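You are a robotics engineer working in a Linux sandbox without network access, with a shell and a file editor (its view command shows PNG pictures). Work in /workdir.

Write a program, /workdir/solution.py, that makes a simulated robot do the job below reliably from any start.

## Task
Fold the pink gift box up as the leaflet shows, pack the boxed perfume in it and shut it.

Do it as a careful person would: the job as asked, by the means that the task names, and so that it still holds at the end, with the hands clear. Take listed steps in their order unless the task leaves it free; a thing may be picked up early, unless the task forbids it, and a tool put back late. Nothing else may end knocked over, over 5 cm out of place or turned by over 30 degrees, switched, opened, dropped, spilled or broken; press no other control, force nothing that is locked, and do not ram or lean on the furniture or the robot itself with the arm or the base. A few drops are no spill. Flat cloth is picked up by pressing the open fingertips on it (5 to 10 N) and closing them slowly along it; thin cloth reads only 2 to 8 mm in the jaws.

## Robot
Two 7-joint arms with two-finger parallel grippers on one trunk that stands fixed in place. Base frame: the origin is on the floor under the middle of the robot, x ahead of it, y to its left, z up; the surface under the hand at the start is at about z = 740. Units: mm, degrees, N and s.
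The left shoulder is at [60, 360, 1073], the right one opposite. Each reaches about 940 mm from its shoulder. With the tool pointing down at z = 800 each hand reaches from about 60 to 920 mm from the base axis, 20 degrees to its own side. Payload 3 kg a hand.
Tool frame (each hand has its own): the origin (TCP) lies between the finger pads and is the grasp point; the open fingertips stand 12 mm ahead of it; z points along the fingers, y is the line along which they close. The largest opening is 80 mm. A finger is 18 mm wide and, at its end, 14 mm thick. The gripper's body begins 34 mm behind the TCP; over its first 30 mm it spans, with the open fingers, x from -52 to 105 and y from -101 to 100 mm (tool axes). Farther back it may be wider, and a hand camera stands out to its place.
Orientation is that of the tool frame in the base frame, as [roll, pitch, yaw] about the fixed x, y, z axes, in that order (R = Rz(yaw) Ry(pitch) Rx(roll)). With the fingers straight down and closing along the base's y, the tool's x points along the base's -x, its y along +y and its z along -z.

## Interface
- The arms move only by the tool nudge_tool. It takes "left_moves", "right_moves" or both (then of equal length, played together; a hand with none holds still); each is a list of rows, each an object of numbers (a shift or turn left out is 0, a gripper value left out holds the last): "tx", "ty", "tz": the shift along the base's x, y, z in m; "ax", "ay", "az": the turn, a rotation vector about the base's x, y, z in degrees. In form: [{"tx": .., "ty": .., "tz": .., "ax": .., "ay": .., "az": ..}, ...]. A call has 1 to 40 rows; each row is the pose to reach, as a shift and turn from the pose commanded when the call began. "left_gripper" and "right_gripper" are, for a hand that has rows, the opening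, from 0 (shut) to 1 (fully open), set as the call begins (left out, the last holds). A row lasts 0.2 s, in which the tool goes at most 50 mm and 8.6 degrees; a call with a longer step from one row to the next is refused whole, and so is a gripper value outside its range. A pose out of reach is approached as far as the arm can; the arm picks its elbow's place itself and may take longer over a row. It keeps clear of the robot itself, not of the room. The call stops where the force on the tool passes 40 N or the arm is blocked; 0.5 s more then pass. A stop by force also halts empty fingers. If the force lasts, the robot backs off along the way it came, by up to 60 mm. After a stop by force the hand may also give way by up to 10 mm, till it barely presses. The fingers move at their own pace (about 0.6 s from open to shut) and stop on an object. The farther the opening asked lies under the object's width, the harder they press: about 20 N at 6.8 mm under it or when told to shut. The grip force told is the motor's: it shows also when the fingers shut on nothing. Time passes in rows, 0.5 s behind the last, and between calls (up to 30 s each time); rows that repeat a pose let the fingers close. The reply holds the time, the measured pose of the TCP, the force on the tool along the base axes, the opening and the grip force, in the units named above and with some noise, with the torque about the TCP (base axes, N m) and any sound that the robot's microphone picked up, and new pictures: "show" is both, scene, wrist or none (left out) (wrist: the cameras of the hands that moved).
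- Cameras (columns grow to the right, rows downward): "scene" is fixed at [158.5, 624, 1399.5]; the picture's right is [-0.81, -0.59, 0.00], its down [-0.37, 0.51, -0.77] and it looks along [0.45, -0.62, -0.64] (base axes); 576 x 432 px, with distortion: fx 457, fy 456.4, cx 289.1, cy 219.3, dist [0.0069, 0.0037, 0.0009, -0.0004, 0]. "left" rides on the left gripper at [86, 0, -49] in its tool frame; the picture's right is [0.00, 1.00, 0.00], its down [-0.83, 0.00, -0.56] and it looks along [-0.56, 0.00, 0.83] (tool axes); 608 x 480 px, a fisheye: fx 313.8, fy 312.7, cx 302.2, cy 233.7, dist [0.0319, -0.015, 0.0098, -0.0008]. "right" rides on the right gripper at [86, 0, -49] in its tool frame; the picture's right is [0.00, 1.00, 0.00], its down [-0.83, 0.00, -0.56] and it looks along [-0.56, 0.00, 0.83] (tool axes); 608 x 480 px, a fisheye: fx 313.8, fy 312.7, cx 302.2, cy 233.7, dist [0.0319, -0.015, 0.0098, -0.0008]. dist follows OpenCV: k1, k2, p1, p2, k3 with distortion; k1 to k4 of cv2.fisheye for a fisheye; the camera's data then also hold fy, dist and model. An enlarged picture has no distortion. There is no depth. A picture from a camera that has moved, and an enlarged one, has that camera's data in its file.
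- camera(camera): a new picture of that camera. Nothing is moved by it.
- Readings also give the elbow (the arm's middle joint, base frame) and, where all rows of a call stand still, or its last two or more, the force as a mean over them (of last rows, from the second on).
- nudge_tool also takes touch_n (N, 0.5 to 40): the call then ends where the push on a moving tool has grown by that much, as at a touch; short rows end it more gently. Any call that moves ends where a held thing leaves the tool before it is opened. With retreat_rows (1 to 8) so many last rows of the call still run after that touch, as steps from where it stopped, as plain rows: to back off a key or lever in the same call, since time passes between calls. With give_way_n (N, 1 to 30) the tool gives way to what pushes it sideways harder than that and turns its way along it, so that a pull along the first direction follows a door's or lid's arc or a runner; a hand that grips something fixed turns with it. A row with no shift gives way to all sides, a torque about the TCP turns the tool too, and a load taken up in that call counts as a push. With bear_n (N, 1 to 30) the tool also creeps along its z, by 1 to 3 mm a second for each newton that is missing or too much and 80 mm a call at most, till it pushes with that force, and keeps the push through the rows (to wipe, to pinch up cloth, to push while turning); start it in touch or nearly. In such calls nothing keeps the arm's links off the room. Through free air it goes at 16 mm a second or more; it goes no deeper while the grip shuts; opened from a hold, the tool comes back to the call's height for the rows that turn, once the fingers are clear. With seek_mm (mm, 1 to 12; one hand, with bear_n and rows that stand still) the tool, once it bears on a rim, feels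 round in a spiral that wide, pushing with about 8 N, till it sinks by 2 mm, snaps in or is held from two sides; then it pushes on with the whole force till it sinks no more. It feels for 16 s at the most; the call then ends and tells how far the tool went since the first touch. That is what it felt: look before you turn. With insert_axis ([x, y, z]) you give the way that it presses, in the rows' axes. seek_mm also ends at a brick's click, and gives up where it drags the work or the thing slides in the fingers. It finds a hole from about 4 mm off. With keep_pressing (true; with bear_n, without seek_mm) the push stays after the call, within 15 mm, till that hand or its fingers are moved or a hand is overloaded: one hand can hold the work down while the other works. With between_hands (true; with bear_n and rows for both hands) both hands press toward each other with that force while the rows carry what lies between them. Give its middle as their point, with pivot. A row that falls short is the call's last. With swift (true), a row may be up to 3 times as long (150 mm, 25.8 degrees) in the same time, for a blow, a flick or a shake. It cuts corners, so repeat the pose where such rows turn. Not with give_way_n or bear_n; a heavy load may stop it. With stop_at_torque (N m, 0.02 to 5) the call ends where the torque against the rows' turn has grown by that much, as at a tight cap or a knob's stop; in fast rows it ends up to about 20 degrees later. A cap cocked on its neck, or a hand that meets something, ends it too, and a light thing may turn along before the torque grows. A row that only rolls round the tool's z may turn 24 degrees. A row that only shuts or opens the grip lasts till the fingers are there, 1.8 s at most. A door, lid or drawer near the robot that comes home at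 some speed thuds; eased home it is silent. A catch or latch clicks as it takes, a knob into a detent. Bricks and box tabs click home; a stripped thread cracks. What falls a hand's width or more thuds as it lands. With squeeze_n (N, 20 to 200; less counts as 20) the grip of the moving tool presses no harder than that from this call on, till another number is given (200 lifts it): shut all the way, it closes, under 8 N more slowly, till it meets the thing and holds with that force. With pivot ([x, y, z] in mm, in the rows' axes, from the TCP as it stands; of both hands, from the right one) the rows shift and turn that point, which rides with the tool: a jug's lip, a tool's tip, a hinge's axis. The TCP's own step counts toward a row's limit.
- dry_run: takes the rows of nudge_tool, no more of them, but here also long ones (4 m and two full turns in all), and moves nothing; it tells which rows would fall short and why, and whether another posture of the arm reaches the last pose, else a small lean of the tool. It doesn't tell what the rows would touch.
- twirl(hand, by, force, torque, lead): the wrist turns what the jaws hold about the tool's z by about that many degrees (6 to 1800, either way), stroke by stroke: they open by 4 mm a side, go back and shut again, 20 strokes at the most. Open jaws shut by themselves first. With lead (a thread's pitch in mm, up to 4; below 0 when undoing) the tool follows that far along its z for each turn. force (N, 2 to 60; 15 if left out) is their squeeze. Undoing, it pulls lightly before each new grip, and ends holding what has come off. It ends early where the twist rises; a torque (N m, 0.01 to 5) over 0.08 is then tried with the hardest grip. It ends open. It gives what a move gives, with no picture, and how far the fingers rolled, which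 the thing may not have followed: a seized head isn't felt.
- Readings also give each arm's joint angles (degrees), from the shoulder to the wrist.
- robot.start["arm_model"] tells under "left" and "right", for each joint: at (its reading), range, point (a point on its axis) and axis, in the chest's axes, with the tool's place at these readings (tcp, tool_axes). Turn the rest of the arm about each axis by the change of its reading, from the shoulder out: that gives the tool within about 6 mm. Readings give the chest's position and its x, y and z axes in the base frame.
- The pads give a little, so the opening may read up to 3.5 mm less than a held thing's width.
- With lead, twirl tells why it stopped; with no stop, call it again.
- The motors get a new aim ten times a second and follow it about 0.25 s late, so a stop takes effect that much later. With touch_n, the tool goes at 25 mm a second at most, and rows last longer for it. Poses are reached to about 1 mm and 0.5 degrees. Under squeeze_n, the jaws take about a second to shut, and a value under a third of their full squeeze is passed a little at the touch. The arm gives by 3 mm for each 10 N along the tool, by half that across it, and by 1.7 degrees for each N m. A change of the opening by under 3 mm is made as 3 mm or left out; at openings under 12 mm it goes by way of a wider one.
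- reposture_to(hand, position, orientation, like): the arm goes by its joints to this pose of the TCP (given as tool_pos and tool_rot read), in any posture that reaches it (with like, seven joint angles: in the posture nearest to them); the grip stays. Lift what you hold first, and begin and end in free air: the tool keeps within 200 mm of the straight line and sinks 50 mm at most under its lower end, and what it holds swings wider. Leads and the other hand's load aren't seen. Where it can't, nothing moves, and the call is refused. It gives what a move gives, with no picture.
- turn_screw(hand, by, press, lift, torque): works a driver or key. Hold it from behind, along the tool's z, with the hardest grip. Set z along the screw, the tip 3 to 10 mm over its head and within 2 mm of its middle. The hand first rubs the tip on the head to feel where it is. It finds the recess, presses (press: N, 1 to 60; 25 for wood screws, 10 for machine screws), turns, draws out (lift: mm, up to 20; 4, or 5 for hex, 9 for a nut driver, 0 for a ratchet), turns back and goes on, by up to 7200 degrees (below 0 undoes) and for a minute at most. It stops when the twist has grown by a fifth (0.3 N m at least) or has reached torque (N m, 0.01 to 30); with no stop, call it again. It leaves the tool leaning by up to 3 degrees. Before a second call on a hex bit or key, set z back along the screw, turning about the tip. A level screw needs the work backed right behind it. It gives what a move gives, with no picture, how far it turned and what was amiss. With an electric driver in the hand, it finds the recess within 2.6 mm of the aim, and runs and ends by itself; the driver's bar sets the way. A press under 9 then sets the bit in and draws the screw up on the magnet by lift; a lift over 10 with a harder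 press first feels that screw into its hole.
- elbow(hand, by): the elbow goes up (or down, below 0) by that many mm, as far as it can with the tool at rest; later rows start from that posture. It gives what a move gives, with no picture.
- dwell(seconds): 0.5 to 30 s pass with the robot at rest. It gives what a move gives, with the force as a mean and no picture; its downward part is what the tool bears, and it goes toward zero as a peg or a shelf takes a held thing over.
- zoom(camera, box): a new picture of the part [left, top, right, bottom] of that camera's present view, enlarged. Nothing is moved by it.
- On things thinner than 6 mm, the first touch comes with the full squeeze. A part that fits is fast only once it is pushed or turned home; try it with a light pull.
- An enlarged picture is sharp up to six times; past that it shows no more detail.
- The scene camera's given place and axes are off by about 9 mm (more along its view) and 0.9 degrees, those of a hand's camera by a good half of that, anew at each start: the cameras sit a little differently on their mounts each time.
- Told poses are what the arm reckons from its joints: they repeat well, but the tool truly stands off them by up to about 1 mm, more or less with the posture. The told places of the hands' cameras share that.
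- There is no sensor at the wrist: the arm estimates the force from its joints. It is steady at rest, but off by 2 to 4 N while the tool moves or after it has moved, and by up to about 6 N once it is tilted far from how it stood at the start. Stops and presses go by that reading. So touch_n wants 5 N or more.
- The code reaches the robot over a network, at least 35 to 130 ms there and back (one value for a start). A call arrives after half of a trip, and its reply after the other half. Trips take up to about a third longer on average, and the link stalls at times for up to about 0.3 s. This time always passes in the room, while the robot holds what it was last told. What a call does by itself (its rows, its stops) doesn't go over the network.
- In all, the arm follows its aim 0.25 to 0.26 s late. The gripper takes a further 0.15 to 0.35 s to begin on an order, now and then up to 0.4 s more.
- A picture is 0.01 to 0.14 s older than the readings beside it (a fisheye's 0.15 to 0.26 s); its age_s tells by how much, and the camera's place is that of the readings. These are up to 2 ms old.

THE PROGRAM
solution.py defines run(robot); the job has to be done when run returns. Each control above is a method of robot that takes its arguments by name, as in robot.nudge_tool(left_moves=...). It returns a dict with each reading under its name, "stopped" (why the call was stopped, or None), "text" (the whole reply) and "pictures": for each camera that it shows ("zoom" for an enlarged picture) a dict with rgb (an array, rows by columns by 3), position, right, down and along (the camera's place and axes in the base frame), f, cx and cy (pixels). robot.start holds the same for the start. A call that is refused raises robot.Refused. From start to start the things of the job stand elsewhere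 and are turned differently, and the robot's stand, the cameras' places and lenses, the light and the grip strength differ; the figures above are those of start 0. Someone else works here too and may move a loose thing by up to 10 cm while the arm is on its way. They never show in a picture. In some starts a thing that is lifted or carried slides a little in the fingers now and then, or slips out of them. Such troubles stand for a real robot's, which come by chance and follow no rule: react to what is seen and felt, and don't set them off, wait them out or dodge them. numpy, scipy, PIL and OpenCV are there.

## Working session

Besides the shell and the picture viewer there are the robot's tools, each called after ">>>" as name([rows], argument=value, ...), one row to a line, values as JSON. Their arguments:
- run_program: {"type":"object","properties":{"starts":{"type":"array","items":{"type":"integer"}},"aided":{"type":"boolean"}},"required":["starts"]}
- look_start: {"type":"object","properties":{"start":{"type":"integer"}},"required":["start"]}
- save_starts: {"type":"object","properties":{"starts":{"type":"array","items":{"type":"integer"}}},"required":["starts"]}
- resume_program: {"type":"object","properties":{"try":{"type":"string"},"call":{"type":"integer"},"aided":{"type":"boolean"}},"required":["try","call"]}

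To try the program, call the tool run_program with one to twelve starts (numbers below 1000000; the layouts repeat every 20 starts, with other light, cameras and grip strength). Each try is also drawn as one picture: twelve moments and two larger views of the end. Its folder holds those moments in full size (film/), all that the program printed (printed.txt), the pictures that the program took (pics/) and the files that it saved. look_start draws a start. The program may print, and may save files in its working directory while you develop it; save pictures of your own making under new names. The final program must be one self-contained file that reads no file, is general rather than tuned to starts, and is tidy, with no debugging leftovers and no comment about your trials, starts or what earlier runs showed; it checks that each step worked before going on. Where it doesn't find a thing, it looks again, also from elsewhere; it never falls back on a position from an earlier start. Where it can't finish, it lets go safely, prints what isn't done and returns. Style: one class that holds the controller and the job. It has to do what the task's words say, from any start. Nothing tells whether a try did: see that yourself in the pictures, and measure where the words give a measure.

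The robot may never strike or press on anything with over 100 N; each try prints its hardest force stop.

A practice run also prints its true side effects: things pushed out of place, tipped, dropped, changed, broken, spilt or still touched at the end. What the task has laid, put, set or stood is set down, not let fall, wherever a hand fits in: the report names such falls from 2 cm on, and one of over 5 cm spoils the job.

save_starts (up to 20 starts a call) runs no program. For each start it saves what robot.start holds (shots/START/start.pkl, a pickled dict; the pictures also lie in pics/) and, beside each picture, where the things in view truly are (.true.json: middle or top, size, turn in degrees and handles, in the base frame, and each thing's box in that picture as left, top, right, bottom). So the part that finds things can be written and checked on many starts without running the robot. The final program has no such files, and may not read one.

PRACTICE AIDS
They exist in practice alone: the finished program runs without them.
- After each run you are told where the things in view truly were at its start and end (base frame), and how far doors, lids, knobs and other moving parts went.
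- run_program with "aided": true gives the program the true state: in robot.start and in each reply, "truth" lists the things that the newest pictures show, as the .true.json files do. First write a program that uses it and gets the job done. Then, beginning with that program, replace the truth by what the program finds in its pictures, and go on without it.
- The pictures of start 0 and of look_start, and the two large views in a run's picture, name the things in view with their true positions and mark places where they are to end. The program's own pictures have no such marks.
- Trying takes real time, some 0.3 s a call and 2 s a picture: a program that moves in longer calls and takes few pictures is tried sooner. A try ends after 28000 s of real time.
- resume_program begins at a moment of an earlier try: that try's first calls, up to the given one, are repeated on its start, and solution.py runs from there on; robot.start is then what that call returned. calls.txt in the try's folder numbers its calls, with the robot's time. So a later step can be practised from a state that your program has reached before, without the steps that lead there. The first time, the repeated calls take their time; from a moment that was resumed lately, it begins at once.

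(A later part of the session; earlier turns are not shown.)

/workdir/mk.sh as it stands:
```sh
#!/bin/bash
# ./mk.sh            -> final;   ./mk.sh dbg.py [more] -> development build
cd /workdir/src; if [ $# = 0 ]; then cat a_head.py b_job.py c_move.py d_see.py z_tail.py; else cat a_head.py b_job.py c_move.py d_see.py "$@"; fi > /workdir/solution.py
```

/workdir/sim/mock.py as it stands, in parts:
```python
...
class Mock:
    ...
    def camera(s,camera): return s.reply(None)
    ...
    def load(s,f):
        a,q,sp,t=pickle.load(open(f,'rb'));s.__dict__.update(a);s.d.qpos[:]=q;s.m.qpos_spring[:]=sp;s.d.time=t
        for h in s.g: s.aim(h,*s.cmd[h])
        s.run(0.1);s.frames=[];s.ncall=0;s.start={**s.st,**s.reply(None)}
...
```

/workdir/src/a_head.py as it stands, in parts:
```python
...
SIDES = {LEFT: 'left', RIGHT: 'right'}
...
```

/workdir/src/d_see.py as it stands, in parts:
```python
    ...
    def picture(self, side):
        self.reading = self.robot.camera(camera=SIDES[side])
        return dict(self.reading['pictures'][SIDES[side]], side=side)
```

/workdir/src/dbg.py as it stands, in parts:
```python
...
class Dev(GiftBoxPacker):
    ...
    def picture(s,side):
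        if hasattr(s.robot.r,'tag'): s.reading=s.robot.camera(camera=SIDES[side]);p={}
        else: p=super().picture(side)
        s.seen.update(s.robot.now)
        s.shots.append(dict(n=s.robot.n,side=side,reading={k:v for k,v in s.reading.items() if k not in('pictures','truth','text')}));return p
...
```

>>> run_program(starts=[0,13,17], aided=true)

```text
start 0: the program crashed; ended at 8 s after 9 calls; force stops 0; side effects: none; picture: runs/038_start0/film.png
truly, at the start (base frame, mm): pink gift box middle [532.0, 153.0, 741.0], turned -80.0 degrees; boxed perfume middle [581.0, -165.0, 756.0], turned 160.0 degrees; pink gift box inside top [536.0, 154.0, 743.0], turned -80.0 degrees; pink gift box left wall top middle [505.0, 301.0, 741.0], turned to 0.0 degrees (shut 90.0, open 0.0); pink gift box left outer wall middle [511.0, 269.0, 741.0], turned to -0.0 degrees (shut 90.0, open 0.0); pink gift box left front ear middle [432.0, 245.0, 741.0], turned to -0.0 degrees (shut 90.0, open 0.0); pink gift box left inner wall middle [499.0, 332.0, 741.0], turned to 0.0 degrees (shut 90.0, open 0.0); pink gift box left back ear middle [593.0, 275.0, 741.0], turned to 0.0 degrees (shut 90.0, open 0.0); pink gift box front wall middle [451.0, 138.0, 741.0], turned to 0.0 degrees (shut 90.0, open 0.0); pink gift box back wall middle [614.0, 168.0, 741.0], turned to -0.0 degrees (shut 90.0, open 0.0); pink gift box left lid wing middle [677.0, 280.0, 741.0], turned to 0.0 degrees (shut 90.0, open 0.0); pink gift box lid middle [694.0, 183.0, 741.0], turned to -0.0 degrees (shut 90.0, open 0.0); pink gift box right front ear middle [472.0, 32.0, 741.0], turned to -0.0 degrees (shut 90.0, open 0.0); pink gift box right outer wall middle [553.0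, 38.0, 741.0], turned to -0.0 degrees (shut 90.0, open 0.0); pink gift box right back ear middle [632.0, 61.0, 741.0], turned to 0.0 degrees (shut 90.0, open 0.0); pink gift box right wall top middle [559.0, 6.0, 741.0], turned to 0.0 degrees (shut 90.0, open 0.0)
truly, at the end (base frame, mm): pink gift box middle [532.0, 153.0, 741.0], turned -80.0 degrees; boxed perfume middle [581.0, -165.0, 756.0], turned 160.0 degrees; pink gift box inside top [536.0, 154.0, 743.0], turned -80.0 degrees; pink gift box right wall top middle [559.0, 6.0, 741.0], turned to 0.0 degrees (shut 90.0, open 0.0); pink gift box left wall top middle [505.0, 301.0, 741.0], turned to 0.0 degrees (shut 90.0, open 0.0); pink gift box right inner wall middle [565.0, -25.0, 741.0], turned to 0.0 degrees (shut 90.0, open 0.0); pink gift box right outer wall middle [553.0, 38.0, 741.0], turned to -0.0 degrees (shut 90.0, open 0.0); pink gift box left outer wall middle [511.0, 269.0, 741.0], turned to -0.0 degrees (shut 90.0, open 0.0); pink gift box left inner wall middle [499.0, 332.0, 741.0], turned to 0.0 degrees (shut 90.0, open 0.0); pink gift box left back ear middle [593.0, 275.0, 741.0], turned to 0.0 degrees (shut 90.0, open 0.0); pink gift box right front ear middle [472.0, 32.0, 741.0], turned to -0.0 degrees (shut 90.0, open 0.0); pink gift box right back ear middle [632.0, 61.0, 741.0], turned to 0.0 degrees (shut 90.0, open 0.0); pink gift box left front ear middle [432.0, 245.0, 741.0], turned to -0.0 degrees (shut 90.0, open 0.0); pink gift box left lid wing middle [677.0, 280.0, 741.0], turned to 0.0 degrees (shut 90.0, open 0.0); pink gift box back wall middle [614.0, 168.0, 741.0], turned to -0.0 degrees (shut 90.0, open 0.0); pink gift box front wall middle [451.0, 138.0, 741.0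], turned to 0.0 degrees (shut 90.0, open 0.0)
truly, parts that move: pink gift box left wall top turns from 90 (shut) to 0 (open) degrees: 0 at the start, 0 to 0 on the way, 0 at the end; pink gift box left outer wall turns from 90 (shut) to 0 (open) degrees: -0 at the start, -0 to -0 on the way, -0 at the end; pink gift box left front ear turns from 90 (shut) to 0 (open) degrees: -0 at the start, -0 to -0 on the way, -0 at the end; pink gift box left inner wall turns from 90 (shut) to 0 (open) degrees: 0 at the start, 0 to 0 on the way, 0 at the end; pink gift box left back ear turns from 90 (shut) to 0 (open) degrees: 0 at the start, 0 to 0 on the way, 0 at the end; pink gift box front wall turns from 90 (shut) to 0 (open) degrees: 0 at the start, 0 to 0 on the way, 0 at the end; pink gift box back wall turns from 90 (shut) to 0 (open) degrees: -0 at the start, -0 to -0 on the way, -0 at the end; pink gift box left lid wing turns from 90 (shut) to 0 (open) degrees: 0 at the start, 0 to 0 on the way, 0 at the end
Traceback (most recent call last):
  File "solution.py", line 901, in run
    try: Dev(robot).run()
         ~~~~~~~~~~~~~~^^
  File "solution.py", line 120, in run
    if not any(self.attempt(step, again) for again in range(TRIES)):
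           ~~~^^^^^^^^^^^^^^^^^^^^^^^^^^^^^^^^^^^^^^^^^^^^^^^^^^^^^
  File "solution.py", line 120, in <genexpr>
    if not any(self.attempt(step, again) for again in range(TRIES)):
               ~~~~~~~~~~~~^^^^^^^^^^^^^
  File "solution.py", line 872, in attempt
    s.robot.say('   q',*[f"{h[0]} {fm(s.reading[h+'_joint angles'])} sw={s.arm(sd,s.reading[h+'_joint angles'])[3]:.0f}" for sd,h in SIDES.items()],'place',fm(s.place))
                                      ~~~~~~~~~^^^^^^^^^^^^^^^^^^^
KeyError: 'left_joint angles'

start 13: the program crashed; ended at 8 s after 9 calls; force stops 0; side effects: none; picture: runs/038_start13/film.png
truly, at the start (base frame, mm): pink gift box middle [387.0, 72.0, 741.0], turned -86.0 degrees; boxed perfume middle [418.0, -208.0, 756.0], turned -101.0 degrees; pink gift box inside top [391.0, 73.0, 743.0], turned -86.0 degrees; pink gift box left lid wing middle [545.0, 181.0, 741.0], turned to 0.0 degrees (shut 90.0, open 0.0); pink gift box left back ear middle [461.0, 186.0, 741.0], turned to 0.0 degrees (shut 90.0, open 0.0); pink gift box lid middle [551.0, 83.0, 741.0], turned to -0.0 degrees (shut 90.0, open 0.0); pink gift box back wall middle [470.0, 78.0, 741.0], turned to -0.0 degrees (shut 90.0, open 0.0); pink gift box left outer wall middle [379.0, 190.0, 741.0], turned to -0.0 degrees (shut 90.0, open 0.0); pink gift box left wall top middle [377.0, 222.0, 741.0], turned to 0.0 degrees (shut 90.0, open 0.0); pink gift box tuck flap middle [629.0, 88.0, 741.0], turned to -0.0 degrees (shut 90.0, open 0.0); pink gift box left inner wall middle [375.0, 254.0, 741.0], turned to 0.0 degrees (shut 90.0, open 0.0); pink gift box right inner wall middle [399.0, -109.0, 741.0], turned to 0.0 degrees (shut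 90.0, open 0.0); pink gift box right back ear middle [476.0, -31.0, 741.0], turned to 0.0 degrees (shut 90.0, open 0.0); pink gift box right lid wing middle [558.0, -15.0, 741.0], turned to 0.0 degrees (shut 90.0, open 0.0); pink gift box right wall top middle [397.0, -77.0, 741.0], turned to 0.0 degrees (shut 90.0, open 0.0); pink gift box right outer wall middle [395.0, -45.0, 741.0], turned to -0.0 degrees (shut 90.0, open 0.0)
truly, at the end (base frame, mm): pink gift box middle [387.0, 72.0, 741.0], turned -86.0 degrees; boxed perfume middle [418.0, -208.0, 756.0], turned -101.0 degrees; pink gift box inside top [391.0, 73.0, 743.0], turned -86.0 degrees; pink gift box right wall top middle [397.0, -77.0, 741.0], turned to 0.0 degrees (shut 90.0, open 0.0); pink gift box right inner wall middle [399.0, -109.0, 741.0], turned to 0.0 degrees (shut 90.0, open 0.0); pink gift box left back ear middle [461.0, 186.0, 741.0], turned to 0.0 degrees (shut 90.0, open 0.0); pink gift box right outer wall middle [395.0, -45.0, 741.0], turned to -0.0 degrees (shut 90.0, open 0.0); pink gift box left wall top middle [377.0, 222.0, 741.0], turned to 0.0 degrees (shut 90.0, open 0.0); pink gift box left outer wall middle [379.0, 190.0, 741.0], turned to -0.0 degrees (shut 90.0, open 0.0); pink gift box left inner wall middle [375.0, 254.0, 741.0], turned to 0.0 degrees (shut 90.0, open 0.0); pink gift box right back ear middle [476.0, -31.0, 741.0], turned to 0.0 degrees (shut 90.0, open 0.0); pink gift box left lid wing middle [545.0, 181.0, 741.0], turned to 0.0 degrees (shut 90.0, open 0.0); pink gift box right front ear middle [313.0, -41.0, 741.0], turned to -0.0 degrees (shut 90.0, open 0.0); pink gift box left front ear middle [298.0, 175.0, 741.0], turned to -0.0 degrees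 (shut 90.0, open 0.0); pink gift box right lid wing middle [558.0, -15.0, 741.0], turned to 0.0 degrees (shut 90.0, open 0.0); pink gift box back wall middle [470.0, 78.0, 741.0], turned to -0.0 degrees (shut 90.0, open 0.0)
truly, parts that move: pink gift box left lid wing turns from 90 (shut) to 0 (open) degrees: 0 at the start, 0 to 0 on the way, 0 at the end; pink gift box left back ear turns from 90 (shut) to 0 (open) degrees: 0 at the start, 0 to 0 on the way, 0 at the end; pink gift box lid turns from 90 (shut) to 0 (open) degrees: -0 at the start, -0 to -0 on the way, -0 at the end; pink gift box back wall turns from 90 (shut) to 0 (open) degrees: -0 at the start, -0 to -0 on the way, -0 at the end; pink gift box left outer wall turns from 90 (shut) to 0 (open) degrees: -0 at the start, -0 to -0 on the way, -0 at the end; pink gift box left wall top turns from 90 (shut) to 0 (open) degrees: 0 at the start, 0 to 0 on the way, 0 at the end; pink gift box tuck flap turns from 90 (shut) to 0 (open) degrees: -0 at the start, -0 to -0 on the way, -0 at the end; pink gift box left inner wall turns from 90 (shut) to 0 (open) degrees: 0 at the start, 0 to 0 on the way, 0 at the end
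Traceback (most recent call last):
  File "solution.py", line 901, in run
    try: Dev(robot).run()
         ~~~~~~~~~~~~~~^^
  File "solution.py", line 120, in run
    if not any(self.attempt(step, again) for again in range(TRIES)):
           ~~~^^^^^^^^^^^^^^^^^^^^^^^^^^^^^^^^^^^^^^^^^^^^^^^^^^^^^
  File "solution.py", line 120, in <genexpr>
    if not any(self.attempt(step, again) for again in range(TRIES)):
               ~~~~~~~~~~~~^^^^^^^^^^^^^
  File "solution.py", line 872, in attempt
    s.robot.say('   q',*[f"{h[0]} {fm(s.reading[h+'_joint angles'])} sw={s.arm(sd,s.reading[h+'_joint angles'])[3]:.0f}" for sd,h in SIDES.items()],'place',fm(s.place))
                                      ~~~~~~~~~^^^^^^^^^^^^^^^^^^^
KeyError: 'left_joint angles'

start 17: the program crashed; ended at 8 s after 9 calls; force stops 0; side effects: none; picture: runs/038_start17/film.png
truly, at the start (base frame, mm): pink gift box middle [597.0, 159.0, 741.0], turned -85.0 degrees; boxed perfume middle [672.0, -133.0, 756.0], turned 69.0 degrees; pink gift box inside top [601.0, 159.0, 743.0], turned -85.0 degrees; pink gift box right inner wall middle [612.0, -22.0, 741.0], turned to 0.0 degrees (shut 90.0, open 0.0); pink gift box right wall top middle [609.0, 10.0, 741.0], turned to 0.0 degrees (shut 90.0, open 0.0); pink gift box right back ear middle [687.0, 58.0, 741.0], turned to 0.0 degrees (shut 90.0, open 0.0); pink gift box right outer wall middle [607.0, 42.0, 741.0], turned to -0.0 degrees (shut 90.0, open 0.0); pink gift box left outer wall middle [587.0, 276.0, 741.0], turned to -0.0 degrees (shut 90.0, open 0.0); pink gift box left wall top middle [585.0, 308.0, 741.0], turned to 0.0 degrees (shut 90.0, open 0.0); pink gift box left inner wall middle [582.0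, 340.0, 741.0], turned to 0.0 degrees (shut 90.0, open 0.0); pink gift box left back ear middle [669.0, 274.0, 741.0], turned to 0.0 degrees (shut 90.0, open 0.0); pink gift box left front ear middle [507.0, 261.0, 741.0], turned to -0.0 degrees (shut 90.0, open 0.0); pink gift box right lid wing middle [769.0, 75.0, 741.0], turned to 0.0 degrees (shut 90.0, open 0.0); pink gift box right front ear middle [524.0, 44.0, 741.0], turned to -0.0 degrees (shut 90.0, open 0.0); pink gift box back wall middle [680.0, 166.0, 741.0], turned to -0.0 degrees (shut 90.0, open 0.0); pink gift box left lid wing middle [753.0, 270.0, 741.0], turned to 0.0 degrees (shut 90.0, open 0.0)
truly, at the end (base frame, mm): pink gift box middle [597.0, 159.0, 741.0], turned -85.0 degrees; boxed perfume middle [672.0, -133.0, 756.0], turned 69.0 degrees; pink gift box inside top [601.0, 159.0, 743.0], turned -85.0 degrees; pink gift box left wall top middle [585.0, 308.0, 741.0], turned to 0.0 degrees (shut 90.0, open 0.0); pink gift box left inner wall middle [582.0, 340.0, 741.0], turned to 0.0 degrees (shut 90.0, open 0.0); pink gift box left outer wall middle [587.0, 276.0, 741.0], turned to -0.0 degrees (shut 90.0, open 0.0); pink gift box right wall top middle [609.0, 10.0, 741.0], turned to 0.0 degrees (shut 90.0, open 0.0); pink gift box right front ear middle [524.0, 44.0, 741.0], turned to -0.0 degrees (shut 90.0, open 0.0); pink gift box right outer wall middle [607.0, 42.0, 741.0], turned to -0.0 degrees (shut 90.0, open 0.0); pink gift box right inner wall middle [612.0, -22.0, 741.0], turned to 0.0 degrees (shut 90.0, open 0.0); pink gift box left front ear middle [507.0, 261.0, 741.0], turned to -0.0 degrees (shut 90.0, open 0.0); pink gift box left back ear middle [669.0, 274.0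, 741.0], turned to 0.0 degrees (shut 90.0, open 0.0); pink gift box right back ear middle [687.0, 58.0, 741.0], turned to 0.0 degrees (shut 90.0, open 0.0); pink gift box front wall middle [514.0, 152.0, 741.0], turned to 0.0 degrees (shut 90.0, open 0.0); pink gift box back wall middle [680.0, 166.0, 741.0], turned to -0.0 degrees (shut 90.0, open 0.0); pink gift box left lid wing middle [753.0, 270.0, 741.0], turned to 0.0 degrees (shut 90.0, open 0.0)
truly, parts that move: pink gift box right inner wall turns from 90 (shut) to 0 (open) degrees: 0 at the start, 0 to 0 on the way, 0 at the end; pink gift box right wall top turns from 90 (shut) to 0 (open) degrees: 0 at the start, 0 to 0 on the way, 0 at the end; pink gift box right back ear turns from 90 (shut) to 0 (open) degrees: 0 at the start, 0 to 0 on the way, 0 at the end; pink gift box right outer wall turns from 90 (shut) to 0 (open) degrees: -0 at the start, -0 to -0 on the way, -0 at the end; pink gift box left outer wall turns from 90 (shut) to 0 (open) degrees: -0 at the start, -0 to -0 on the way, -0 at the end; pink gift box left wall top turns from 90 (shut) to 0 (open) degrees: 0 at the start, 0 to 0 on the way, 0 at the end; pink gift box left inner wall turns from 90 (shut) to 0 (open) degrees: 0 at the start, 0 to 0 on the way, 0 at the end; pink gift box left back ear turns from 90 (shut) to 0 (open) degrees: 0 at the start, 0 to 0 on the way, 0 at the end
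Traceback (most recent call last):
  File "solution.py", line 901, in run
    try: Dev(robot).run()
         ~~~~~~~~~~~~~~^^
  File "solution.py", line 120, in run
    if not any(self.attempt(step, again) for again in range(TRIES)):
           ~~~^^^^^^^^^^^^^^^^^^^^^^^^^^^^^^^^^^^^^^^^^^^^^^^^^^^^^
  File "solution.py", line 120, in <genexpr>
    if not any(self.attempt(step, again) for again in range(TRIES)):
               ~~~~~~~~~~~~^^^^^^^^^^^^^
  File "solution.py", line 872, in attempt
    s.robot.say('   q',*[f"{h[0]} {fm(s.reading[h+'_joint angles'])} sw={s.arm(sd,s.reading[h+'_joint angles'])[3]:.0f}" for sd,h in SIDES.items()],'place',fm(s.place))
                                      ~~~~~~~~~^^^^^^^^^^^^^^^^^^^
KeyError: 'left_joint angles'
```

```bash
cd /workdir && ls runs/038_start0 runs/038_start0/pics; cat runs/038_start0/log.txt; python - <<'E'
import pickle
r=pickle.load(open('runs/038_start0/looks.pkl','rb'))
print(r[0]['shots'][0]); print(r[0].keys())
s=pickle.load(open('shots/0/start.pkl','rb'));print(list(s.keys()));print({k:(v if k!='rgb' else v.shape) for k,v in s['pictures']['left'].items()})
E
cat runs/038_start0/pics/*left.json | head -50
```

```text
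runs/038_start0:
calls.txt
film
film.png
log.txt
looks.pkl
pics
printed.txt
solution.py

runs/038_start0/pics:
000_left.json
000_left.png
000_right.json
000_right.png
000_scene.json
000_scene.png
002_left.json
002_left.png
003_right.json
003_right.png
005_left.json
005_left.png
006_right.json
006_right.png
009_left.json
009_left.png
010_right.json
010_right.png
## survey 0
[1] views:802 t=2 L p=-180,-30,330 o=80 F=1,-1,1 R p=220,-30,330 o=80 F=-2,-1,-0 |  | d=-83,32,10
[4] views:802 t=5 L p=-192,66,220 o=80 F=1,1,-0 R p=202,-6,219 o=80 F=-0,-2,1 |  | d=0,0,-0
[7] views:802 t=8 L p=-145,37,150 o=80 F=0,2,1 R p=149,-17,150 o=80 F=0,1,0 |  | d=0,0,-0
{'n': 2, 'side': -1, 'reading': {'stopped': None, 'taken': ''}}
dict_keys(['kind', 'step', 'shots', 'truth', 'holds', 'prior'])
['stopped', 'text', 'clock', 'left_tool_pos', 'left_tool_rot', 'left_wrist_force', 'left_torque', 'left_opening', 'left_grasp_force', 'left_joint angles', 'left_elbow', 'right_tool_pos', 'right_tool_rot', 'right_wrist_force', 'right_torque', 'right_opening', 'right_grasp_force', 'right_joint angles', 'right_elbow', 'chest position', 'chest axes', 'pictures', 'arm_model']
{'position': array([ 384.3,  283.2, 1024.1]), 'right': array([ 1.1e-03,  1.0e+00, -1.0e-04]), 'down': array([ 0.827 , -0.0009,  0.5622]), 'along': array([ 5.622e-01, -7.000e-04, -8.270e-01]), 'f': 313.8, 'cx': 302.2, 'cy': 233.7, 'fy': 312.7, 'dist': array([ 0.0319, -0.015 ,  0.0098, -0.0008]), 'model': 'fisheye', 'age_s': 0.249, 'rgb': (480, 608, 3)}
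{"position": [384.3, 283.2, 1024.1], "right": [0.0011, 1.0, -0.0001], "down": [0.827, -0.0009, 0.5622], "along": [0.5622, -0.0007, -0.827], "f": 313.8, "cx": 302.2, "cy": 233.7, "fy": 312.7, "dist": [0.0319, -0.015, 0.0098, -0.0008], "model": "fisheye", "age_s": 0.249}{"position": [400.3, 264.9, 1140.2], "right": [0.1667, 0.9849, -0.0456], "down": [0.9324, -0.1424, 0.332], "along": [0.3206, -0.0978, -0.9422], "f": 313.8, "cx": 302.2, "cy": 233.7, "fy": 312.7, "dist": [0.0319, -0.015, 0.0098, -0.0008], "model": "fisheye", "age_s": 0.224}{"position": [554.9, 440.1, 1008.3], "right": [0.9964, 0.0842, 0.001], "down": [0.0689, -0.8229, 0.564], "along": [0.0482, -0.5619, -0.8258], "f": 313.8, "cx": 302.2, "cy": 233.7, "fy": 312.7, "dist": [0.0319, -0.015, 0.0098, -0.0008], "model": "fisheye", "age_s": 0.234}{"position": [458.5, 325.4, 939.1], "right": [0.2588, 0.9659, 0.0028], "down": [0.7991, -0.2158, 0.5612], "along": [0.5427, -0.143, -0.8277], "f": 313.8, "cx": 302.2, "cy": 233.7, "fy": 312.7, "dist": [0.0319, -0.015, 0.0098, -0.0008], "model": "fisheye", "age_s": 0.224}
```

```bash
cd /workdir && python - <<'E'
p='src/d_see.py';s=open(p).read()
s=s.replace("""        self.reading = self.robot.camera(camera=SIDES[side])
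        return dict(self.reading['pictures'][SIDES[side]], side=side)
""","""        return dict(self.robot.camera(camera=SIDES[side])['pictures'][SIDES[side]], side=side)
""")
open(p,'w').write(s)
p='src/dbg.py';s=open(p).read()
s=s.replace("s.reading=s.robot.camera(camera=SIDES[side]);p={}","s.robot.camera(camera=SIDES[side]);p={}")
open(p,'w').write(s)
E
./mk.sh dbg.py; cat runs/038_start0/calls.txt | cut -c1-150; grep -n "def dwell" -A6 exp/lib.py | cut -c1-200; grep -n "heard" exp/lib.py | cut -c1-200
```

```text
1 1.8 s nudge_tool
2 1.8 s camera
3 1.9 s camera
4 4.8 s nudge_tool
5 4.9 s camera
6 5.0 s camera
7 7.5 s nudge_tool
8 7.5 s camera
9 7.6 s camera
102:    def dwell(s,t):
103-        s.n+=1;r=s.note(s.robot.dwell(seconds=t));s.report('dwell',[L,R_],r);return r
104-def project(pic,P):
105-    P=np.atleast_2d(P)-A(pic['position']);x=P@A(pic['right']);y=P@A(pic['down']);z=P@A(pic['along'])
106-    f=pic['f'];fy=pic.get('fy',f);d=pic.get('dist')
107-    if pic.get('model')=='fisheye':
108-        r=np.hypot(x,y)+1e-12;t=np.arctan2(r,z);t=t*(1+d[0]*t**2+d[1]*t**4+d[2]*t**6+d[3]*t**8);u=x/r*t;v=y/r*t
89:            if 'sound' in k or 'heard' in k: o+=f' {k}={r[k]}'
```

```bash
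cd /workdir && grep -h -o "heard=[^|]*\|sound[a-z]*=[^|]*" runs/*/printed.txt | sort | uniq -c | head; grep -h -o "STOP [^|]*" runs/*/printed.txt | sed 's/[0-9]\+/N/g' | sort | uniq -c | cut -c1-200
```

```text
      2 heard=click, click 
      5 STOP stopped in row N (left hand): the force on the tool changed by as much as was asked; the commanded pose now lies on the row's line, as far along as the tool got
      1 STOP stopped in row N (left hand): the force on the tool passed its limit at N N (the readings are from after the 
     13 STOP stopped in row N (left hand): the force on the tool passed its limit at N N (the readings are from after the  
      2 STOP stopped in row N (left hand): the held thing left the tool 
      5 STOP stopped in row N (left hand): touch 
      1 STOP stopped in row N (right hand): the force on the tool changed by as much as was asked; the commanded pose now lies on the row's line, as far along as the tool got
      3 STOP stopped in row N (right hand): the force on the tool passed its limit at N N (the readings are from after th 
      4 STOP stopped in row N (right hand): the force on the tool passed its limit at N N (the readings are from after the 
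      3 STOP stopped in row N (right hand): the held thing left the tool 
      2 STOP stopped in row N (right hand): touch 
```

>>> run_program(starts=[0,13,17], aided=true)

```text
start 0: the program ran to its end; ended at 421 s after 238 calls; force stops 3, the hardest at 64 N; side effects: none; picture: runs/039_start0/film.png
truly, at the start (base frame, mm): pink gift box middle [532.0, 153.0, 741.0], turned -80.0 degrees; boxed perfume middle [581.0, -165.0, 756.0], turned 160.0 degrees; pink gift box inside top [536.0, 154.0, 743.0], turned -80.0 degrees; pink gift box left wall top middle [505.0, 301.0, 741.0], turned to 0.0 degrees (shut 90.0, open 0.0); pink gift box left outer wall middle [511.0, 269.0, 741.0], turned to -0.0 degrees (shut 90.0, open 0.0); pink gift box left front ear middle [432.0, 245.0, 741.0], turned to -0.0 degrees (shut 90.0, open 0.0); pink gift box left inner wall middle [499.0, 332.0, 741.0], turned to 0.0 degrees (shut 90.0, open 0.0); pink gift box left back ear middle [593.0, 275.0, 741.0], turned to 0.0 degrees (shut 90.0, open 0.0); pink gift box front wall middle [451.0, 138.0, 741.0], turned to 0.0 degrees (shut 90.0, open 0.0); pink gift box back wall middle [614.0, 168.0, 741.0], turned to -0.0 degrees (shut 90.0, open 0.0); pink gift box left lid wing middle [677.0, 280.0, 741.0], turned to 0.0 degrees (shut 90.0, open 0.0); pink gift box lid middle [694.0, 183.0, 741.0], turned to -0.0 degrees (shut 90.0, open 0.0); pink gift box right front ear middle [472.0, 32.0, 741.0], turned to -0.0 degrees (shut 90.0, open 0.0); pink gift box right outer wall middle [553.0, 38.0, 741.0], turned to -0.0 degrees (shut 90.0, open 0.0); pink gift box right back ear middle [632.0, 61.0, 741.0], turned to 0.0 degrees (shut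 90.0, open 0.0); pink gift box right wall top middle [559.0, 6.0, 741.0], turned to 0.0 degrees (shut 90.0, open 0.0)
truly, at the end (base frame, mm): pink gift box middle [518.0, 72.0, 741.0], turned -91.0 degrees; boxed perfume middle [592.0, -296.0, 756.0], turned -90.0 degrees; pink gift box inside top [522.0, 72.0, 743.0], turned -91.0 degrees; pink gift box left lid wing middle [595.0, 170.0, 850.0], turned to 0.0 degrees (shut 90.0, open 0.0); pink gift box right lid wing middle [593.0, -27.0, 850.0], turned to -0.2 degrees (shut 90.0, open 0.0); pink gift box right inner wall middle [516.0, -34.0, 805.0], turned to 61.7 degrees (shut 90.0, open 0.0); pink gift box right wall top middle [516.0, -57.0, 786.0], turned to 40.2 degrees (shut 90.0, open 0.0); pink gift box right outer wall middle [516.0, -37.0, 762.0], turned to 45.0 degrees (shut 90.0, open 0.0); pink gift box left front ear middle [485.0, 160.0, 772.0], turned to 84.3 degrees (shut 90.0, open 0.0); pink gift box right front ear middle [483.0, -14.0, 772.0], turned to 84.8 degrees (shut 90.0, open 0.0); pink gift box left inner wall middle [520.0, 254.0, 743.0], turned to 0.3 degrees (shut 90.0, open 0.0); pink gift box tuck flap middle [609.0, 71.0, 926.0], turned to 0.5 degrees (shut 90.0, open 0.0); pink gift box left back ear middle [555.0, 160.0, 773.0], turned to 82.1 degrees (shut 90.0, open 0.0); pink gift box right back ear middle [553.0, -16.0, 773.0], turned to 82.3 degrees (shut 90.0, open 0.0); pink gift box left wall top middle [520.0, 222.0, 742.0], turned to 0.9 degrees (shut 90.0, open 0.0); pink gift box left outer wall middle [519.0, 190.0, 742.0], turned to 0.7 degrees (shut 90.0, open 0.0)
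truly, parts that move: pink gift box left wall top turns from 90 (shut) to 0 (open) degrees: 0 at the start, -0.2 to 1 on the way, 0.9 at the end; pink gift box left outer wall turns from 90 (shut) to 0 (open) degrees: -0 at the start, -0 to 13.6 on the way, 0.7 at the end; pink gift box left front ear turns from 90 (shut) to 0 (open) degrees: -0 at the start, -14.7 to 146.6 on the way, 84.3 at the end; pink gift box left inner wall turns from 90 (shut) to 0 (open) degrees: 0 at the start, 0 to 0.3 on the way, 0.3 at the end; pink gift box left back ear turns from 90 (shut) to 0 (open) degrees: 0 at the start, -21.1 to 142.7 on the way, 82.1 at the end; pink gift box front wall turns from 90 (shut) to 0 (open) degrees: 0 at the start, 0 to 143.5 on the way, 83.7 at the end; pink gift box back wall turns from 90 (shut) to 0 (open) degrees: -0 at the start, -0.6 to 145.6 on the way, 78.2 at the end; pink gift box left lid wing turns from 90 (shut) to 0 (open) degrees: 0 at the start, 0 to 0 on the way, 0 at the end
Broken off: stopped in row 4 (right hand): the force on the tool passed its limit at 40 N (the readings are from after the stop); the commanded pose is now the measured one
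FAILED fold_side_wall(1,) 0 call 186
Broken off: stopped in row 6 (right hand): the force on the tool passed its limit at 64 N (the readings are from after the stop); the commanded pose is now the measured one
FAILED fold_side_wall(1,) 1 call 212
Broken off: stopped in row 7 (right hand): the force on the tool passed its limit at 58 N (the readings are from after the stop); the commanded pose is now the measured one
FAILED fold_side_wall(1,) 2 call 238
Not done: lock the right wall; lock the left wall; fold the left lid wing; fold the right lid wing; fold the tuck flap; pack the perfume; shut the lid

start 13: the program ran to its end; ended at 168 s after 102 calls; force stops 1, the hardest at 40 N; side effects: none; picture: runs/039_start13/film.png
truly, at the start (base frame, mm): pink gift box middle [387.0, 72.0, 741.0], turned -86.0 degrees; boxed perfume middle [418.0, -208.0, 756.0], turned -101.0 degrees; pink gift box inside top [391.0, 73.0, 743.0], turned -86.0 degrees; pink gift box left lid wing middle [545.0, 181.0, 741.0], turned to 0.0 degrees (shut 90.0, open 0.0); pink gift box left back ear middle [461.0, 186.0, 741.0], turned to 0.0 degrees (shut 90.0, open 0.0); pink gift box lid middle [551.0, 83.0, 741.0], turned to -0.0 degrees (shut 90.0, open 0.0); pink gift box back wall middle [470.0, 78.0, 741.0], turned to -0.0 degrees (shut 90.0, open 0.0); pink gift box left outer wall middle [379.0, 190.0, 741.0], turned to -0.0 degrees (shut 90.0, open 0.0); pink gift box left wall top middle [377.0, 222.0, 741.0], turned to 0.0 degrees (shut 90.0, open 0.0); pink gift box tuck flap middle [629.0, 88.0, 741.0], turned to -0.0 degrees (shut 90.0, open 0.0); pink gift box left inner wall middle [375.0, 254.0, 741.0], turned to 0.0 degrees (shut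 90.0, open 0.0); pink gift box right inner wall middle [399.0, -109.0, 741.0], turned to 0.0 degrees (shut 90.0, open 0.0); pink gift box right back ear middle [476.0, -31.0, 741.0], turned to 0.0 degrees (shut 90.0, open 0.0); pink gift box right lid wing middle [558.0, -15.0, 741.0], turned to 0.0 degrees (shut 90.0, open 0.0); pink gift box right wall top middle [397.0, -77.0, 741.0], turned to 0.0 degrees (shut 90.0, open 0.0); pink gift box right outer wall middle [395.0, -45.0, 741.0], turned to -0.0 degrees (shut 90.0, open 0.0)
truly, at the end (base frame, mm): pink gift box middle [413.0, 71.0, 742.0], turned -91.0 degrees; boxed perfume middle [461.0, -296.0, 756.0], turned -90.0 degrees; pink gift box inside top [417.0, 71.0, 743.0], turned -91.0 degrees; pink gift box left front ear middle [349.0, 180.0, 767.0], turned to 0.0 degrees (shut 90.0, open 0.0); pink gift box right front ear middle [346.0, -37.0, 767.0], turned to 0.6 degrees (shut 90.0, open 0.0); pink gift box left inner wall middle [415.0, 252.0, 742.0], turned to -0.0 degrees (shut 90.0, open 0.0); pink gift box right inner wall middle [411.0, -111.0, 741.0], turned to 0.2 degrees (shut 90.0, open 0.0); pink gift box left lid wing middle [545.0, 167.0, 822.0], turned to -0.0 degrees (shut 90.0, open 0.0); pink gift box right lid wing middle [542.0, -29.0, 822.0], turned to -0.0 degrees (shut 90.0, open 0.0); pink gift box left wall top middle [415.0, 221.0, 742.0], turned to -0.1 degrees (shut 90.0, open 0.0); pink gift box right wall top middle [411.0, -79.0, 742.0], turned to -0.2 degrees (shut 90.0, open 0.0); pink gift box left outer wall middle [414.0, 188.0, 742.0], turned to 0.5 degrees (shut 90.0, open 0.0); pink gift box right outer wall middle [411.0, -47.0, 742.0], turned to 0.0 degrees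 (shut 90.0, open 0.0); pink gift box left back ear middle [488.0, 179.0, 761.0], turned to -0.0 degrees (shut 90.0, open 0.0); pink gift box right back ear middle [485.0, -39.0, 761.0], turned to -0.0 degrees (shut 90.0, open 0.0); pink gift box front wall middle [347.0, 72.0, 768.0], turned to 65.0 degrees (shut 90.0, open 0.0)
truly, parts that move: pink gift box left lid wing turns from 90 (shut) to 0 (open) degrees: 0 at the start, 0 to 0 on the way, -0 at the end; pink gift box left back ear turns from 90 (shut) to 0 (open) degrees: 0 at the start, 0 to 0 on the way, -0 at the end; pink gift box lid turns from 90 (shut) to 0 (open) degrees: -0 at the start, -0.2 to 11.7 on the way, 0.9 at the end; pink gift box back wall turns from 90 (shut) to 0 (open) degrees: -0 at the start, -0.3 to 94.8 on the way, 46 at the end; pink gift box left outer wall turns from 90 (shut) to 0 (open) degrees: -0 at the start, -0 to 2.6 on the way, 0.5 at the end; pink gift box left wall top turns from 90 (shut) to 0 (open) degrees: 0 at the start, -0.1 to 0 on the way, -0.1 at the end; pink gift box tuck flap turns from 90 (shut) to 0 (open) degrees: -0 at the start, -6.2 to 2.2 on the way, 1.4 at the end; pink gift box left inner wall turns from 90 (shut) to 0 (open) degrees: 0 at the start, 0 to 0 on the way, -0 at the end
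Broken off: stopped in row 2 (right hand): the force on the tool passed its limit at 40 N (the readings are from after the stop); the commanded pose is now the measured one
FAILED lift_walls 0 call 49
Broken off: the left hand fell short
FAILED fold_front_wall 0 call 78
Broken off: the left hand fell short
FAILED fold_front_wall 1 call 90
Broken off: the left hand fell short
FAILED fold_front_wall 2 call 102
Not done: fold the front wall up; fold the back wall up; bring the box to the work place; fold the left back ear in; fold the left front ear in; fold the right back ear in; fold the right front ear in; lock the right wall; lock the left wall; fold the left lid wing; fold the right lid wing; fold the tuck flap; pack the perfume; shut the lid

start 17: the program ran to its end; ended at 193 s after 103 calls; force stops 0; side effects: none; picture: runs/039_start17/film.png
truly, at the start (base frame, mm): pink gift box middle [597.0, 159.0, 741.0], turned -85.0 degrees; boxed perfume middle [672.0, -133.0, 756.0], turned 69.0 degrees; pink gift box inside top [601.0, 159.0, 743.0], turned -85.0 degrees; pink gift box right inner wall middle [612.0, -22.0, 741.0], turned to 0.0 degrees (shut 90.0, open 0.0); pink gift box right wall top middle [609.0, 10.0, 741.0], turned to 0.0 degrees (shut 90.0, open 0.0); pink gift box right back ear middle [687.0, 58.0, 741.0], turned to 0.0 degrees (shut 90.0, open 0.0); pink gift box right outer wall middle [607.0, 42.0, 741.0], turned to -0.0 degrees (shut 90.0, open 0.0); pink gift box left outer wall middle [587.0, 276.0, 741.0], turned to -0.0 degrees (shut 90.0, open 0.0); pink gift box left wall top middle [585.0, 308.0, 741.0], turned to 0.0 degrees (shut 90.0, open 0.0); pink gift box left inner wall middle [582.0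, 340.0, 741.0], turned to 0.0 degrees (shut 90.0, open 0.0); pink gift box left back ear middle [669.0, 274.0, 741.0], turned to 0.0 degrees (shut 90.0, open 0.0); pink gift box left front ear middle [507.0, 261.0, 741.0], turned to -0.0 degrees (shut 90.0, open 0.0); pink gift box right lid wing middle [769.0, 75.0, 741.0], turned to 0.0 degrees (shut 90.0, open 0.0); pink gift box right front ear middle [524.0, 44.0, 741.0], turned to -0.0 degrees (shut 90.0, open 0.0); pink gift box back wall middle [680.0, 166.0, 741.0], turned to -0.0 degrees (shut 90.0, open 0.0); pink gift box left lid wing middle [753.0, 270.0, 741.0], turned to 0.0 degrees (shut 90.0, open 0.0)
truly, at the end (base frame, mm): pink gift box middle [588.0, 85.0, 742.0], turned -89.0 degrees; boxed perfume middle [682.0, -295.0, 756.0], turned 90.0 degrees; pink gift box inside top [592.0, 85.0, 743.0], turned -89.0 degrees; pink gift box left lid wing middle [648.0, 184.0, 852.0], turned to 0.0 degrees (shut 90.0, open 0.0); pink gift box right lid wing middle [651.0, -13.0, 852.0], turned to 0.0 degrees (shut 90.0, open 0.0); pink gift box tuck flap middle [653.0, 86.0, 929.0], turned to 0.9 degrees (shut 90.0, open 0.0); pink gift box left front ear middle [529.0, 192.0, 769.0], turned to -0.6 degrees (shut 90.0, open 0.0); pink gift box right front ear middle [532.0, -25.0, 769.0], turned to -0.6 degrees (shut 90.0, open 0.0); pink gift box left inner wall middle [585.0, 266.0, 742.0], turned to 0.0 degrees (shut 90.0, open 0.0); pink gift box right inner wall middle [590.0, -97.0, 742.0], turned to 0.3 degrees (shut 90.0, open 0.0); pink gift box left back ear middle [645.0, 194.0, 769.0], turned to -6.8 degrees (shut 90.0, open 0.0); pink gift box left wall top middle [586.0, 234.0, 742.0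], turned to 0.0 degrees (shut 90.0, open 0.0); pink gift box right back ear middle [648.0, -23.0, 769.0], turned to -6.8 degrees (shut 90.0, open 0.0); pink gift box right wall top middle [590.0, -65.0, 741.0], turned to 0.2 degrees (shut 90.0, open 0.0); pink gift box left outer wall middle [586.0, 202.0, 742.0], turned to 0.2 degrees (shut 90.0, open 0.0); pink gift box right outer wall middle [589.0, -33.0, 742.0], turned to -0.2 degrees (shut 90.0, open 0.0)
truly, parts that move: pink gift box right inner wall turns from 90 (shut) to 0 (open) degrees: 0 at the start, 0 to 0.5 on the way, 0.3 at the end; pink gift box right wall top turns from 90 (shut) to 0 (open) degrees: 0 at the start, -0.2 to 0.2 on the way, 0.2 at the end; pink gift box right back ear turns from 90 (shut) to 0 (open) degrees: 0 at the start, -19.7 to 0 on the way, -6.8 at the end; pink gift box right outer wall turns from 90 (shut) to 0 (open) degrees: -0 at the start, -0.8 to 2.5 on the way, -0.2 at the end; pink gift box left outer wall turns from 90 (shut) to 0 (open) degrees: -0 at the start, -0 to 2.3 on the way, 0.2 at the end; pink gift box left wall top turns from 90 (shut) to 0 (open) degrees: 0 at the start, 0 to 0 on the way, 0 at the end; pink gift box left inner wall turns from 90 (shut) to 0 (open) degrees: 0 at the start, 0 to 0 on the way, 0 at the end; pink gift box left back ear turns from 90 (shut) to 0 (open) degrees: 0 at the start, -19.7 to 0 on the way, -6.8 at the end
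Broken off: the left hand fell short
FAILED fold_back_wall 0 call 71
Broken off: the left hand fell short
FAILED fold_back_wall 1 call 87
Broken off: the left hand fell short
FAILED fold_back_wall 2 call 103
Not done: fold the back wall up; bring the box to the work place; fold the left back ear in; fold the left front ear in; fold the right back ear in; fold the right front ear in; lock the right wall; lock the left wall; fold the left lid wing; fold the right lid wing; fold the tuck flap; pack the perfume; shut the lid
```

```bash
cd /workdir; cut -c1-200 runs/039_start0/log.txt | sed -n 5,75p
```

```text
   q l 12,7,-5,140,1,33,-9 sw=-1 r 32,23,6,116,-4,42,25 sw=2 place 532,153,-80
## park_perfume 0
[10] grasp_perfume:590 t=9 R p=321,-10,142 o=76 F=-2,-1,0 |  | d=0,0,0
[12] grasp_perfume:595 t=11 R p=323,-9,18 o=76 F=1,-3,1 |  | d=0,0,-0
[13] grasp_perfume:596 t=13 R p=323,-9,18 o=45 F=1,-2,1 |  | d=0,0,-0
[14] park_perfume:145 t=17 R p=451,-23,27 o=45 F=-1,-1,-2 |  | d=-0,0,0
[15] park_perfume:146 t=18 R p=452,-23,18 o=45 F=-0,-0,-1 |  | d=-0,0,0
[16] park_perfume:147 t=20 R p=452,-23,18 o=70 F=-1,-0,0 |  | d=-0,0,0
[17] park_perfume:148 t=21 R p=452,-24,147 o=70 F=1,-1,0 |  | d=-0,-0,-0
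   q l 12,7,-5,140,1,33,-9 sw=-1 r -20,16,27,130,-13,36,-74 sw=7 place 532,153,-80
## square_blank 0
[19] square_blank:158 t=23 L p=-285,52,241 o=80 F=1,1,-0 |  | d=0,0,-0
[20] square_blank:159 t=27 R p=2,31,142 o=80 F=0,-1,-1 |  | d=0,0,0
[23] press:510 t=29 R p=-0,30,15 o=80 F=1,-3,4 |  | d=-0,0,-0
[24] press:511 t=31 R p=-1,30,15 o=80 F=2,-6,14 bear=14 |  | d=-1,1,-0
[25] drag:524 t=33 R p=82,-1,15 o=79 F=-4,-0,14 |  | d=66,-30,-4
[26] release:580 t=36 R p=-1,29,86 o=80 F=1,-0,1 |  | d=-11,-0,6
[27] square_blank:158 t=38 L p=-290,1,239 o=80 F=-0,2,-0 |  | d=-11,-0,6
[28] square_blank:159 t=38 R p=-0,30,142 o=80 F=2,-1,0 |  | d=-11,-0,6
[31] press:510 t=41 R p=-1,30,15 o=80 F=1,-3,6 |  | d=-0,0,-0
[32] press:511 t=42 R p=-1,31,15 o=80 F=1,-5,14 bear=14 |  | d=-0,1,0
[33] drag:524 t=45 R p=10,31,15 o=79 F=-5,-2,12 |  | d=6,-1,-2
[34] release:580 t=46 R p=1,30,87 o=80 F=-0,-0,-0 |  | d=-3,-1,4
[35] square_blank:158 t=47 L p=-290,1,240 o=80 F=0,1,-1 |  | d=-3,-1,4
[36] square_blank:159 t=48 R p=0,30,142 o=80 F=1,-2,-1 |  | d=-3,-1,4
   q l 6,-9,-6,143,-2,46,-74 sw=1 r 30,31,13,105,-9,45,48 sw=7 place 513,73,-86
## lift_walls 0
[39] tip_blank_up:187 t=51 L p=-170,200,141 o=30 F=0,0,1 R p=9,-86,82 o=80 F=-1,-3,-1 |  | d=-0,0,0
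[40] press:510 t=53 R p=9,-85,15 o=80 F=1,-2,9 |  | d=-0,0,0
[41] press:511 t=54 R p=9,-85,15 o=80 F=5,-5,23 bear=24 |  | d=-0,1,-0
[42] tip_blank_up:191 t=57 L p=-111,232,12 o=30 F=0,-0,4 R F=4,-4,23 |  | d=-0,1,-0
[43] tip_blank_up:193 t=58 L p=-95,233,13 o=29 F=-5,4,0 R F=3,-3,24 |  | d=1,2,-1
[44] tip_blank_up:196 t=62 L p=-91,25,286 o=29 F=-5,2,-1 R F=6,-0,25 | F=70 B=6 TUCK=-5 | d=6,4,-4 tilt=70
[45] tip_blank_up:197 t=66 L p=-91,25,286 o=29 F=-6,2,-1 R p=10,-83,16 o=80 F=5,-1,24 | F=70 B=6 TUCK=-5 | d=6,4,-4 tilt=70
[46] tip_blank_up:198 t=69 L p=-128,203,139 o=30 F=1,0,-0 R F=3,-1,23 | F=20 | d=6,5,-4 tilt=20
[47] tip_blank_up:199 t=70 L p=-206,199,180 o=80 F=-1,1,-1 R F=3,-2,24 | F=20 | d=6,5,-4 tilt=20
[49] lift_back_wall:212 t=73 L p=-33,239,110 o=80 F=-4,-1,-1 R F=4,-0,23 | F=20 | d=0,0,0 tilt=20
[50] release:580 t=75 R p=10,-90,85 o=80 F=-0,-1,-1 | F=29 | d=-1,-5,1 tilt=15
[51] press:510 t=77 R p=29,-18,19 o=80 F=2,1,10 | F=29 B=12 LID=9 | d=-1,-6,1 tilt=3
[52] press:511 t=78 R p=29,-18,17 o=80 F=6,-2,19 bear=20 | F=29 B=15 LID=11 | d=-2,-5,1
[53] lift_back_wall:215 t=81 L p=-33,29,219 o=80 F=-0,2,-2 R F=6,-1,21 | F=29 B=93 LID=10 | d=-2,-5,1
[54] lift_back_wall:216 t=83 L p=-33,30,219 o=80 F=-1,2,-1 R p=29,-18,17 o=80 F=6,-2,19 | F=29 B=93 LID=9 | d=-2,-5,1
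[55] lift_back_wall:217 t=87 L p=-133,212,148 o=80 F=-3,0,-2 R F=5,-2,19 | F=29 B=46 | d=-2,-5,1
[56] release:580 t=89 R p=30,-19,88 o=80 F=1,-0,-0 | F=29 B=46 | d=-2,-6,1
[57] stand_by:744 t=93 L p=-200,-20,233 o=80 F=1,1,1 R p=200,-20,232 o=80 F=0,-1,-0 |  | d=-2,-6,1
   q l -3,-9,15,145,4,44,-55 sw=-2 r 12,-1,15,136,1,45,-38 sw=-0 place 513,69,-88
## fold_front_wall 0
[60] hold_panel:531 t=95 R p=190,0,112 o=66 F=1,-1,0 | F=29 B=46 | d=-0,-0,0
[61] press:510 t=96 R p=184,1,15 o=66 F=3,-3,7 | F=29 B=45 | d=-0,-0,0
[62] press:511 t=98 R p=184,1,15 o=66 F=6,-7,20 bear=22 | F=29 B=45 | d=-0,-0,0
[64] fold_front_wall:229 t=102 L p=5,-127,25 o=50 F=0,0,1 R F=4,-6,22 | F=29 B=45 | d=0,0,-0
[65] fold_front_wall:230 t=106 L p=5,-24,45 o=50 F=-1,-9,13 R F=5,-2,21 | F=140 B=45 lfe=-5 rfe=-5 | d=-0,3,-1
[66] fold_front_wall:231 t=111 L p=5,-23,43 o=50 F=0,-4,7 R p=184,1,15 o=66 F=6,-5,24 | F=144 B=45 lfe=-15 rfe=-15 | d=-0,3,-1
[67] fold_front_wall:232 t=114 L p=5,-88,129 o=50 F=1,1,0 R F=5,-4,22 | F=83 B=45 | d=-0,3,-1
[68] stand_by:744 t=117 L p=-200,-20,233 o=80 F=1,1,-0 R F=5,-4,22 | F=83 B=45 | d=-0,3,-1
   q l -3,-11,16,147,4,44,-54 sw=-3 r 16,32,10,130,-16,19,-52 sw=5 place 516,69,-89
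## fold_back_wall 0
[70] fold_back_wall:248 t=120 L p=-9,224,153 o=0 F=2,0,1 R F=5,-2,22 | F=83 B=45 | d=-0,-0,0
[71] fold_back_wall:249 t=123 L p=-12,18,195 o=0 F=1,-1,-1 R F=4,-1,21 | F=83 B=100 LID=7 | d=-0,-0,0
[72] fold_back_wall:251 t=126 L p=-12,32,38 o=0 F=-0,4,16 R F=5,-1,23 | F=83 B=141 lbe=-6 rbe=-6 | d=-0,-0,0
[73] fold_back_wall:253 t=132 L p=-11,30,34 o=0 F=0,1,10 R p=184,0,15 o=66 F=5,-2,23 | F=83 B=146 lbe=-21 rbe=-21 | d=-0,-1,0
[74] fold_back_wall:254 t=136 L p=-41,134,269 o=0 F=-0,-1,-0 R F=3,-3,23 | F=83 B=83 lbe=-7 rbe=-7 | d=-0,-1,0
[75] stand_by:744 t=138 L p=-200,-20,232 o=80 F=-0,1,0 R F=3,-3,23 | F=83 B=83 rbe=-7 | d=-0,-1,0
   q l -7,-10,19,146,5,44,-55 sw=-3 r 16,32,10,130,-16,19,-52 sw=5 place 515,70,-89
## bring_to_work_place 0
[77] release:580 t=140 R p=184,-2,86 o=66 F=-1,1,1 | F=83 B=83 rbe=-7 | d=0,-1,0
[78] stand_by:739 t=141 L p=-200,-20,232 o=80 F=0,0,0 | F=83 B=83 rbe=-7 | d=0,-1,0
[79] swing:756 t=145 L p=-199,-20,232 o=80 F=2,2,0 q=-86,53,102,142,-57,68,-11 asked=-86,54,102,141,-58,69,-10 | F=83 B=82 rbe=-7 | d=27,3,-9
[80] stand_by:739 t=147 R p=200,-21,232 o=66 F=1,0,-1 | rbe=-7 | d=27,2,-9
[81] swing:756 t=150 R p=200,-20,232 o=66 F=-1,-1,-0 q=-60,51,95,131,-56,68,-0 asked=-59,53,95,131,-58,70,1 | rbe=-7 | d=27,2,-9
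[84] hold_panel:531 t=152 R p=190,-0,111 o=66 F=-0,1,1 | F=83 B=82 rbe=-7 | d=-0,0,-0
```

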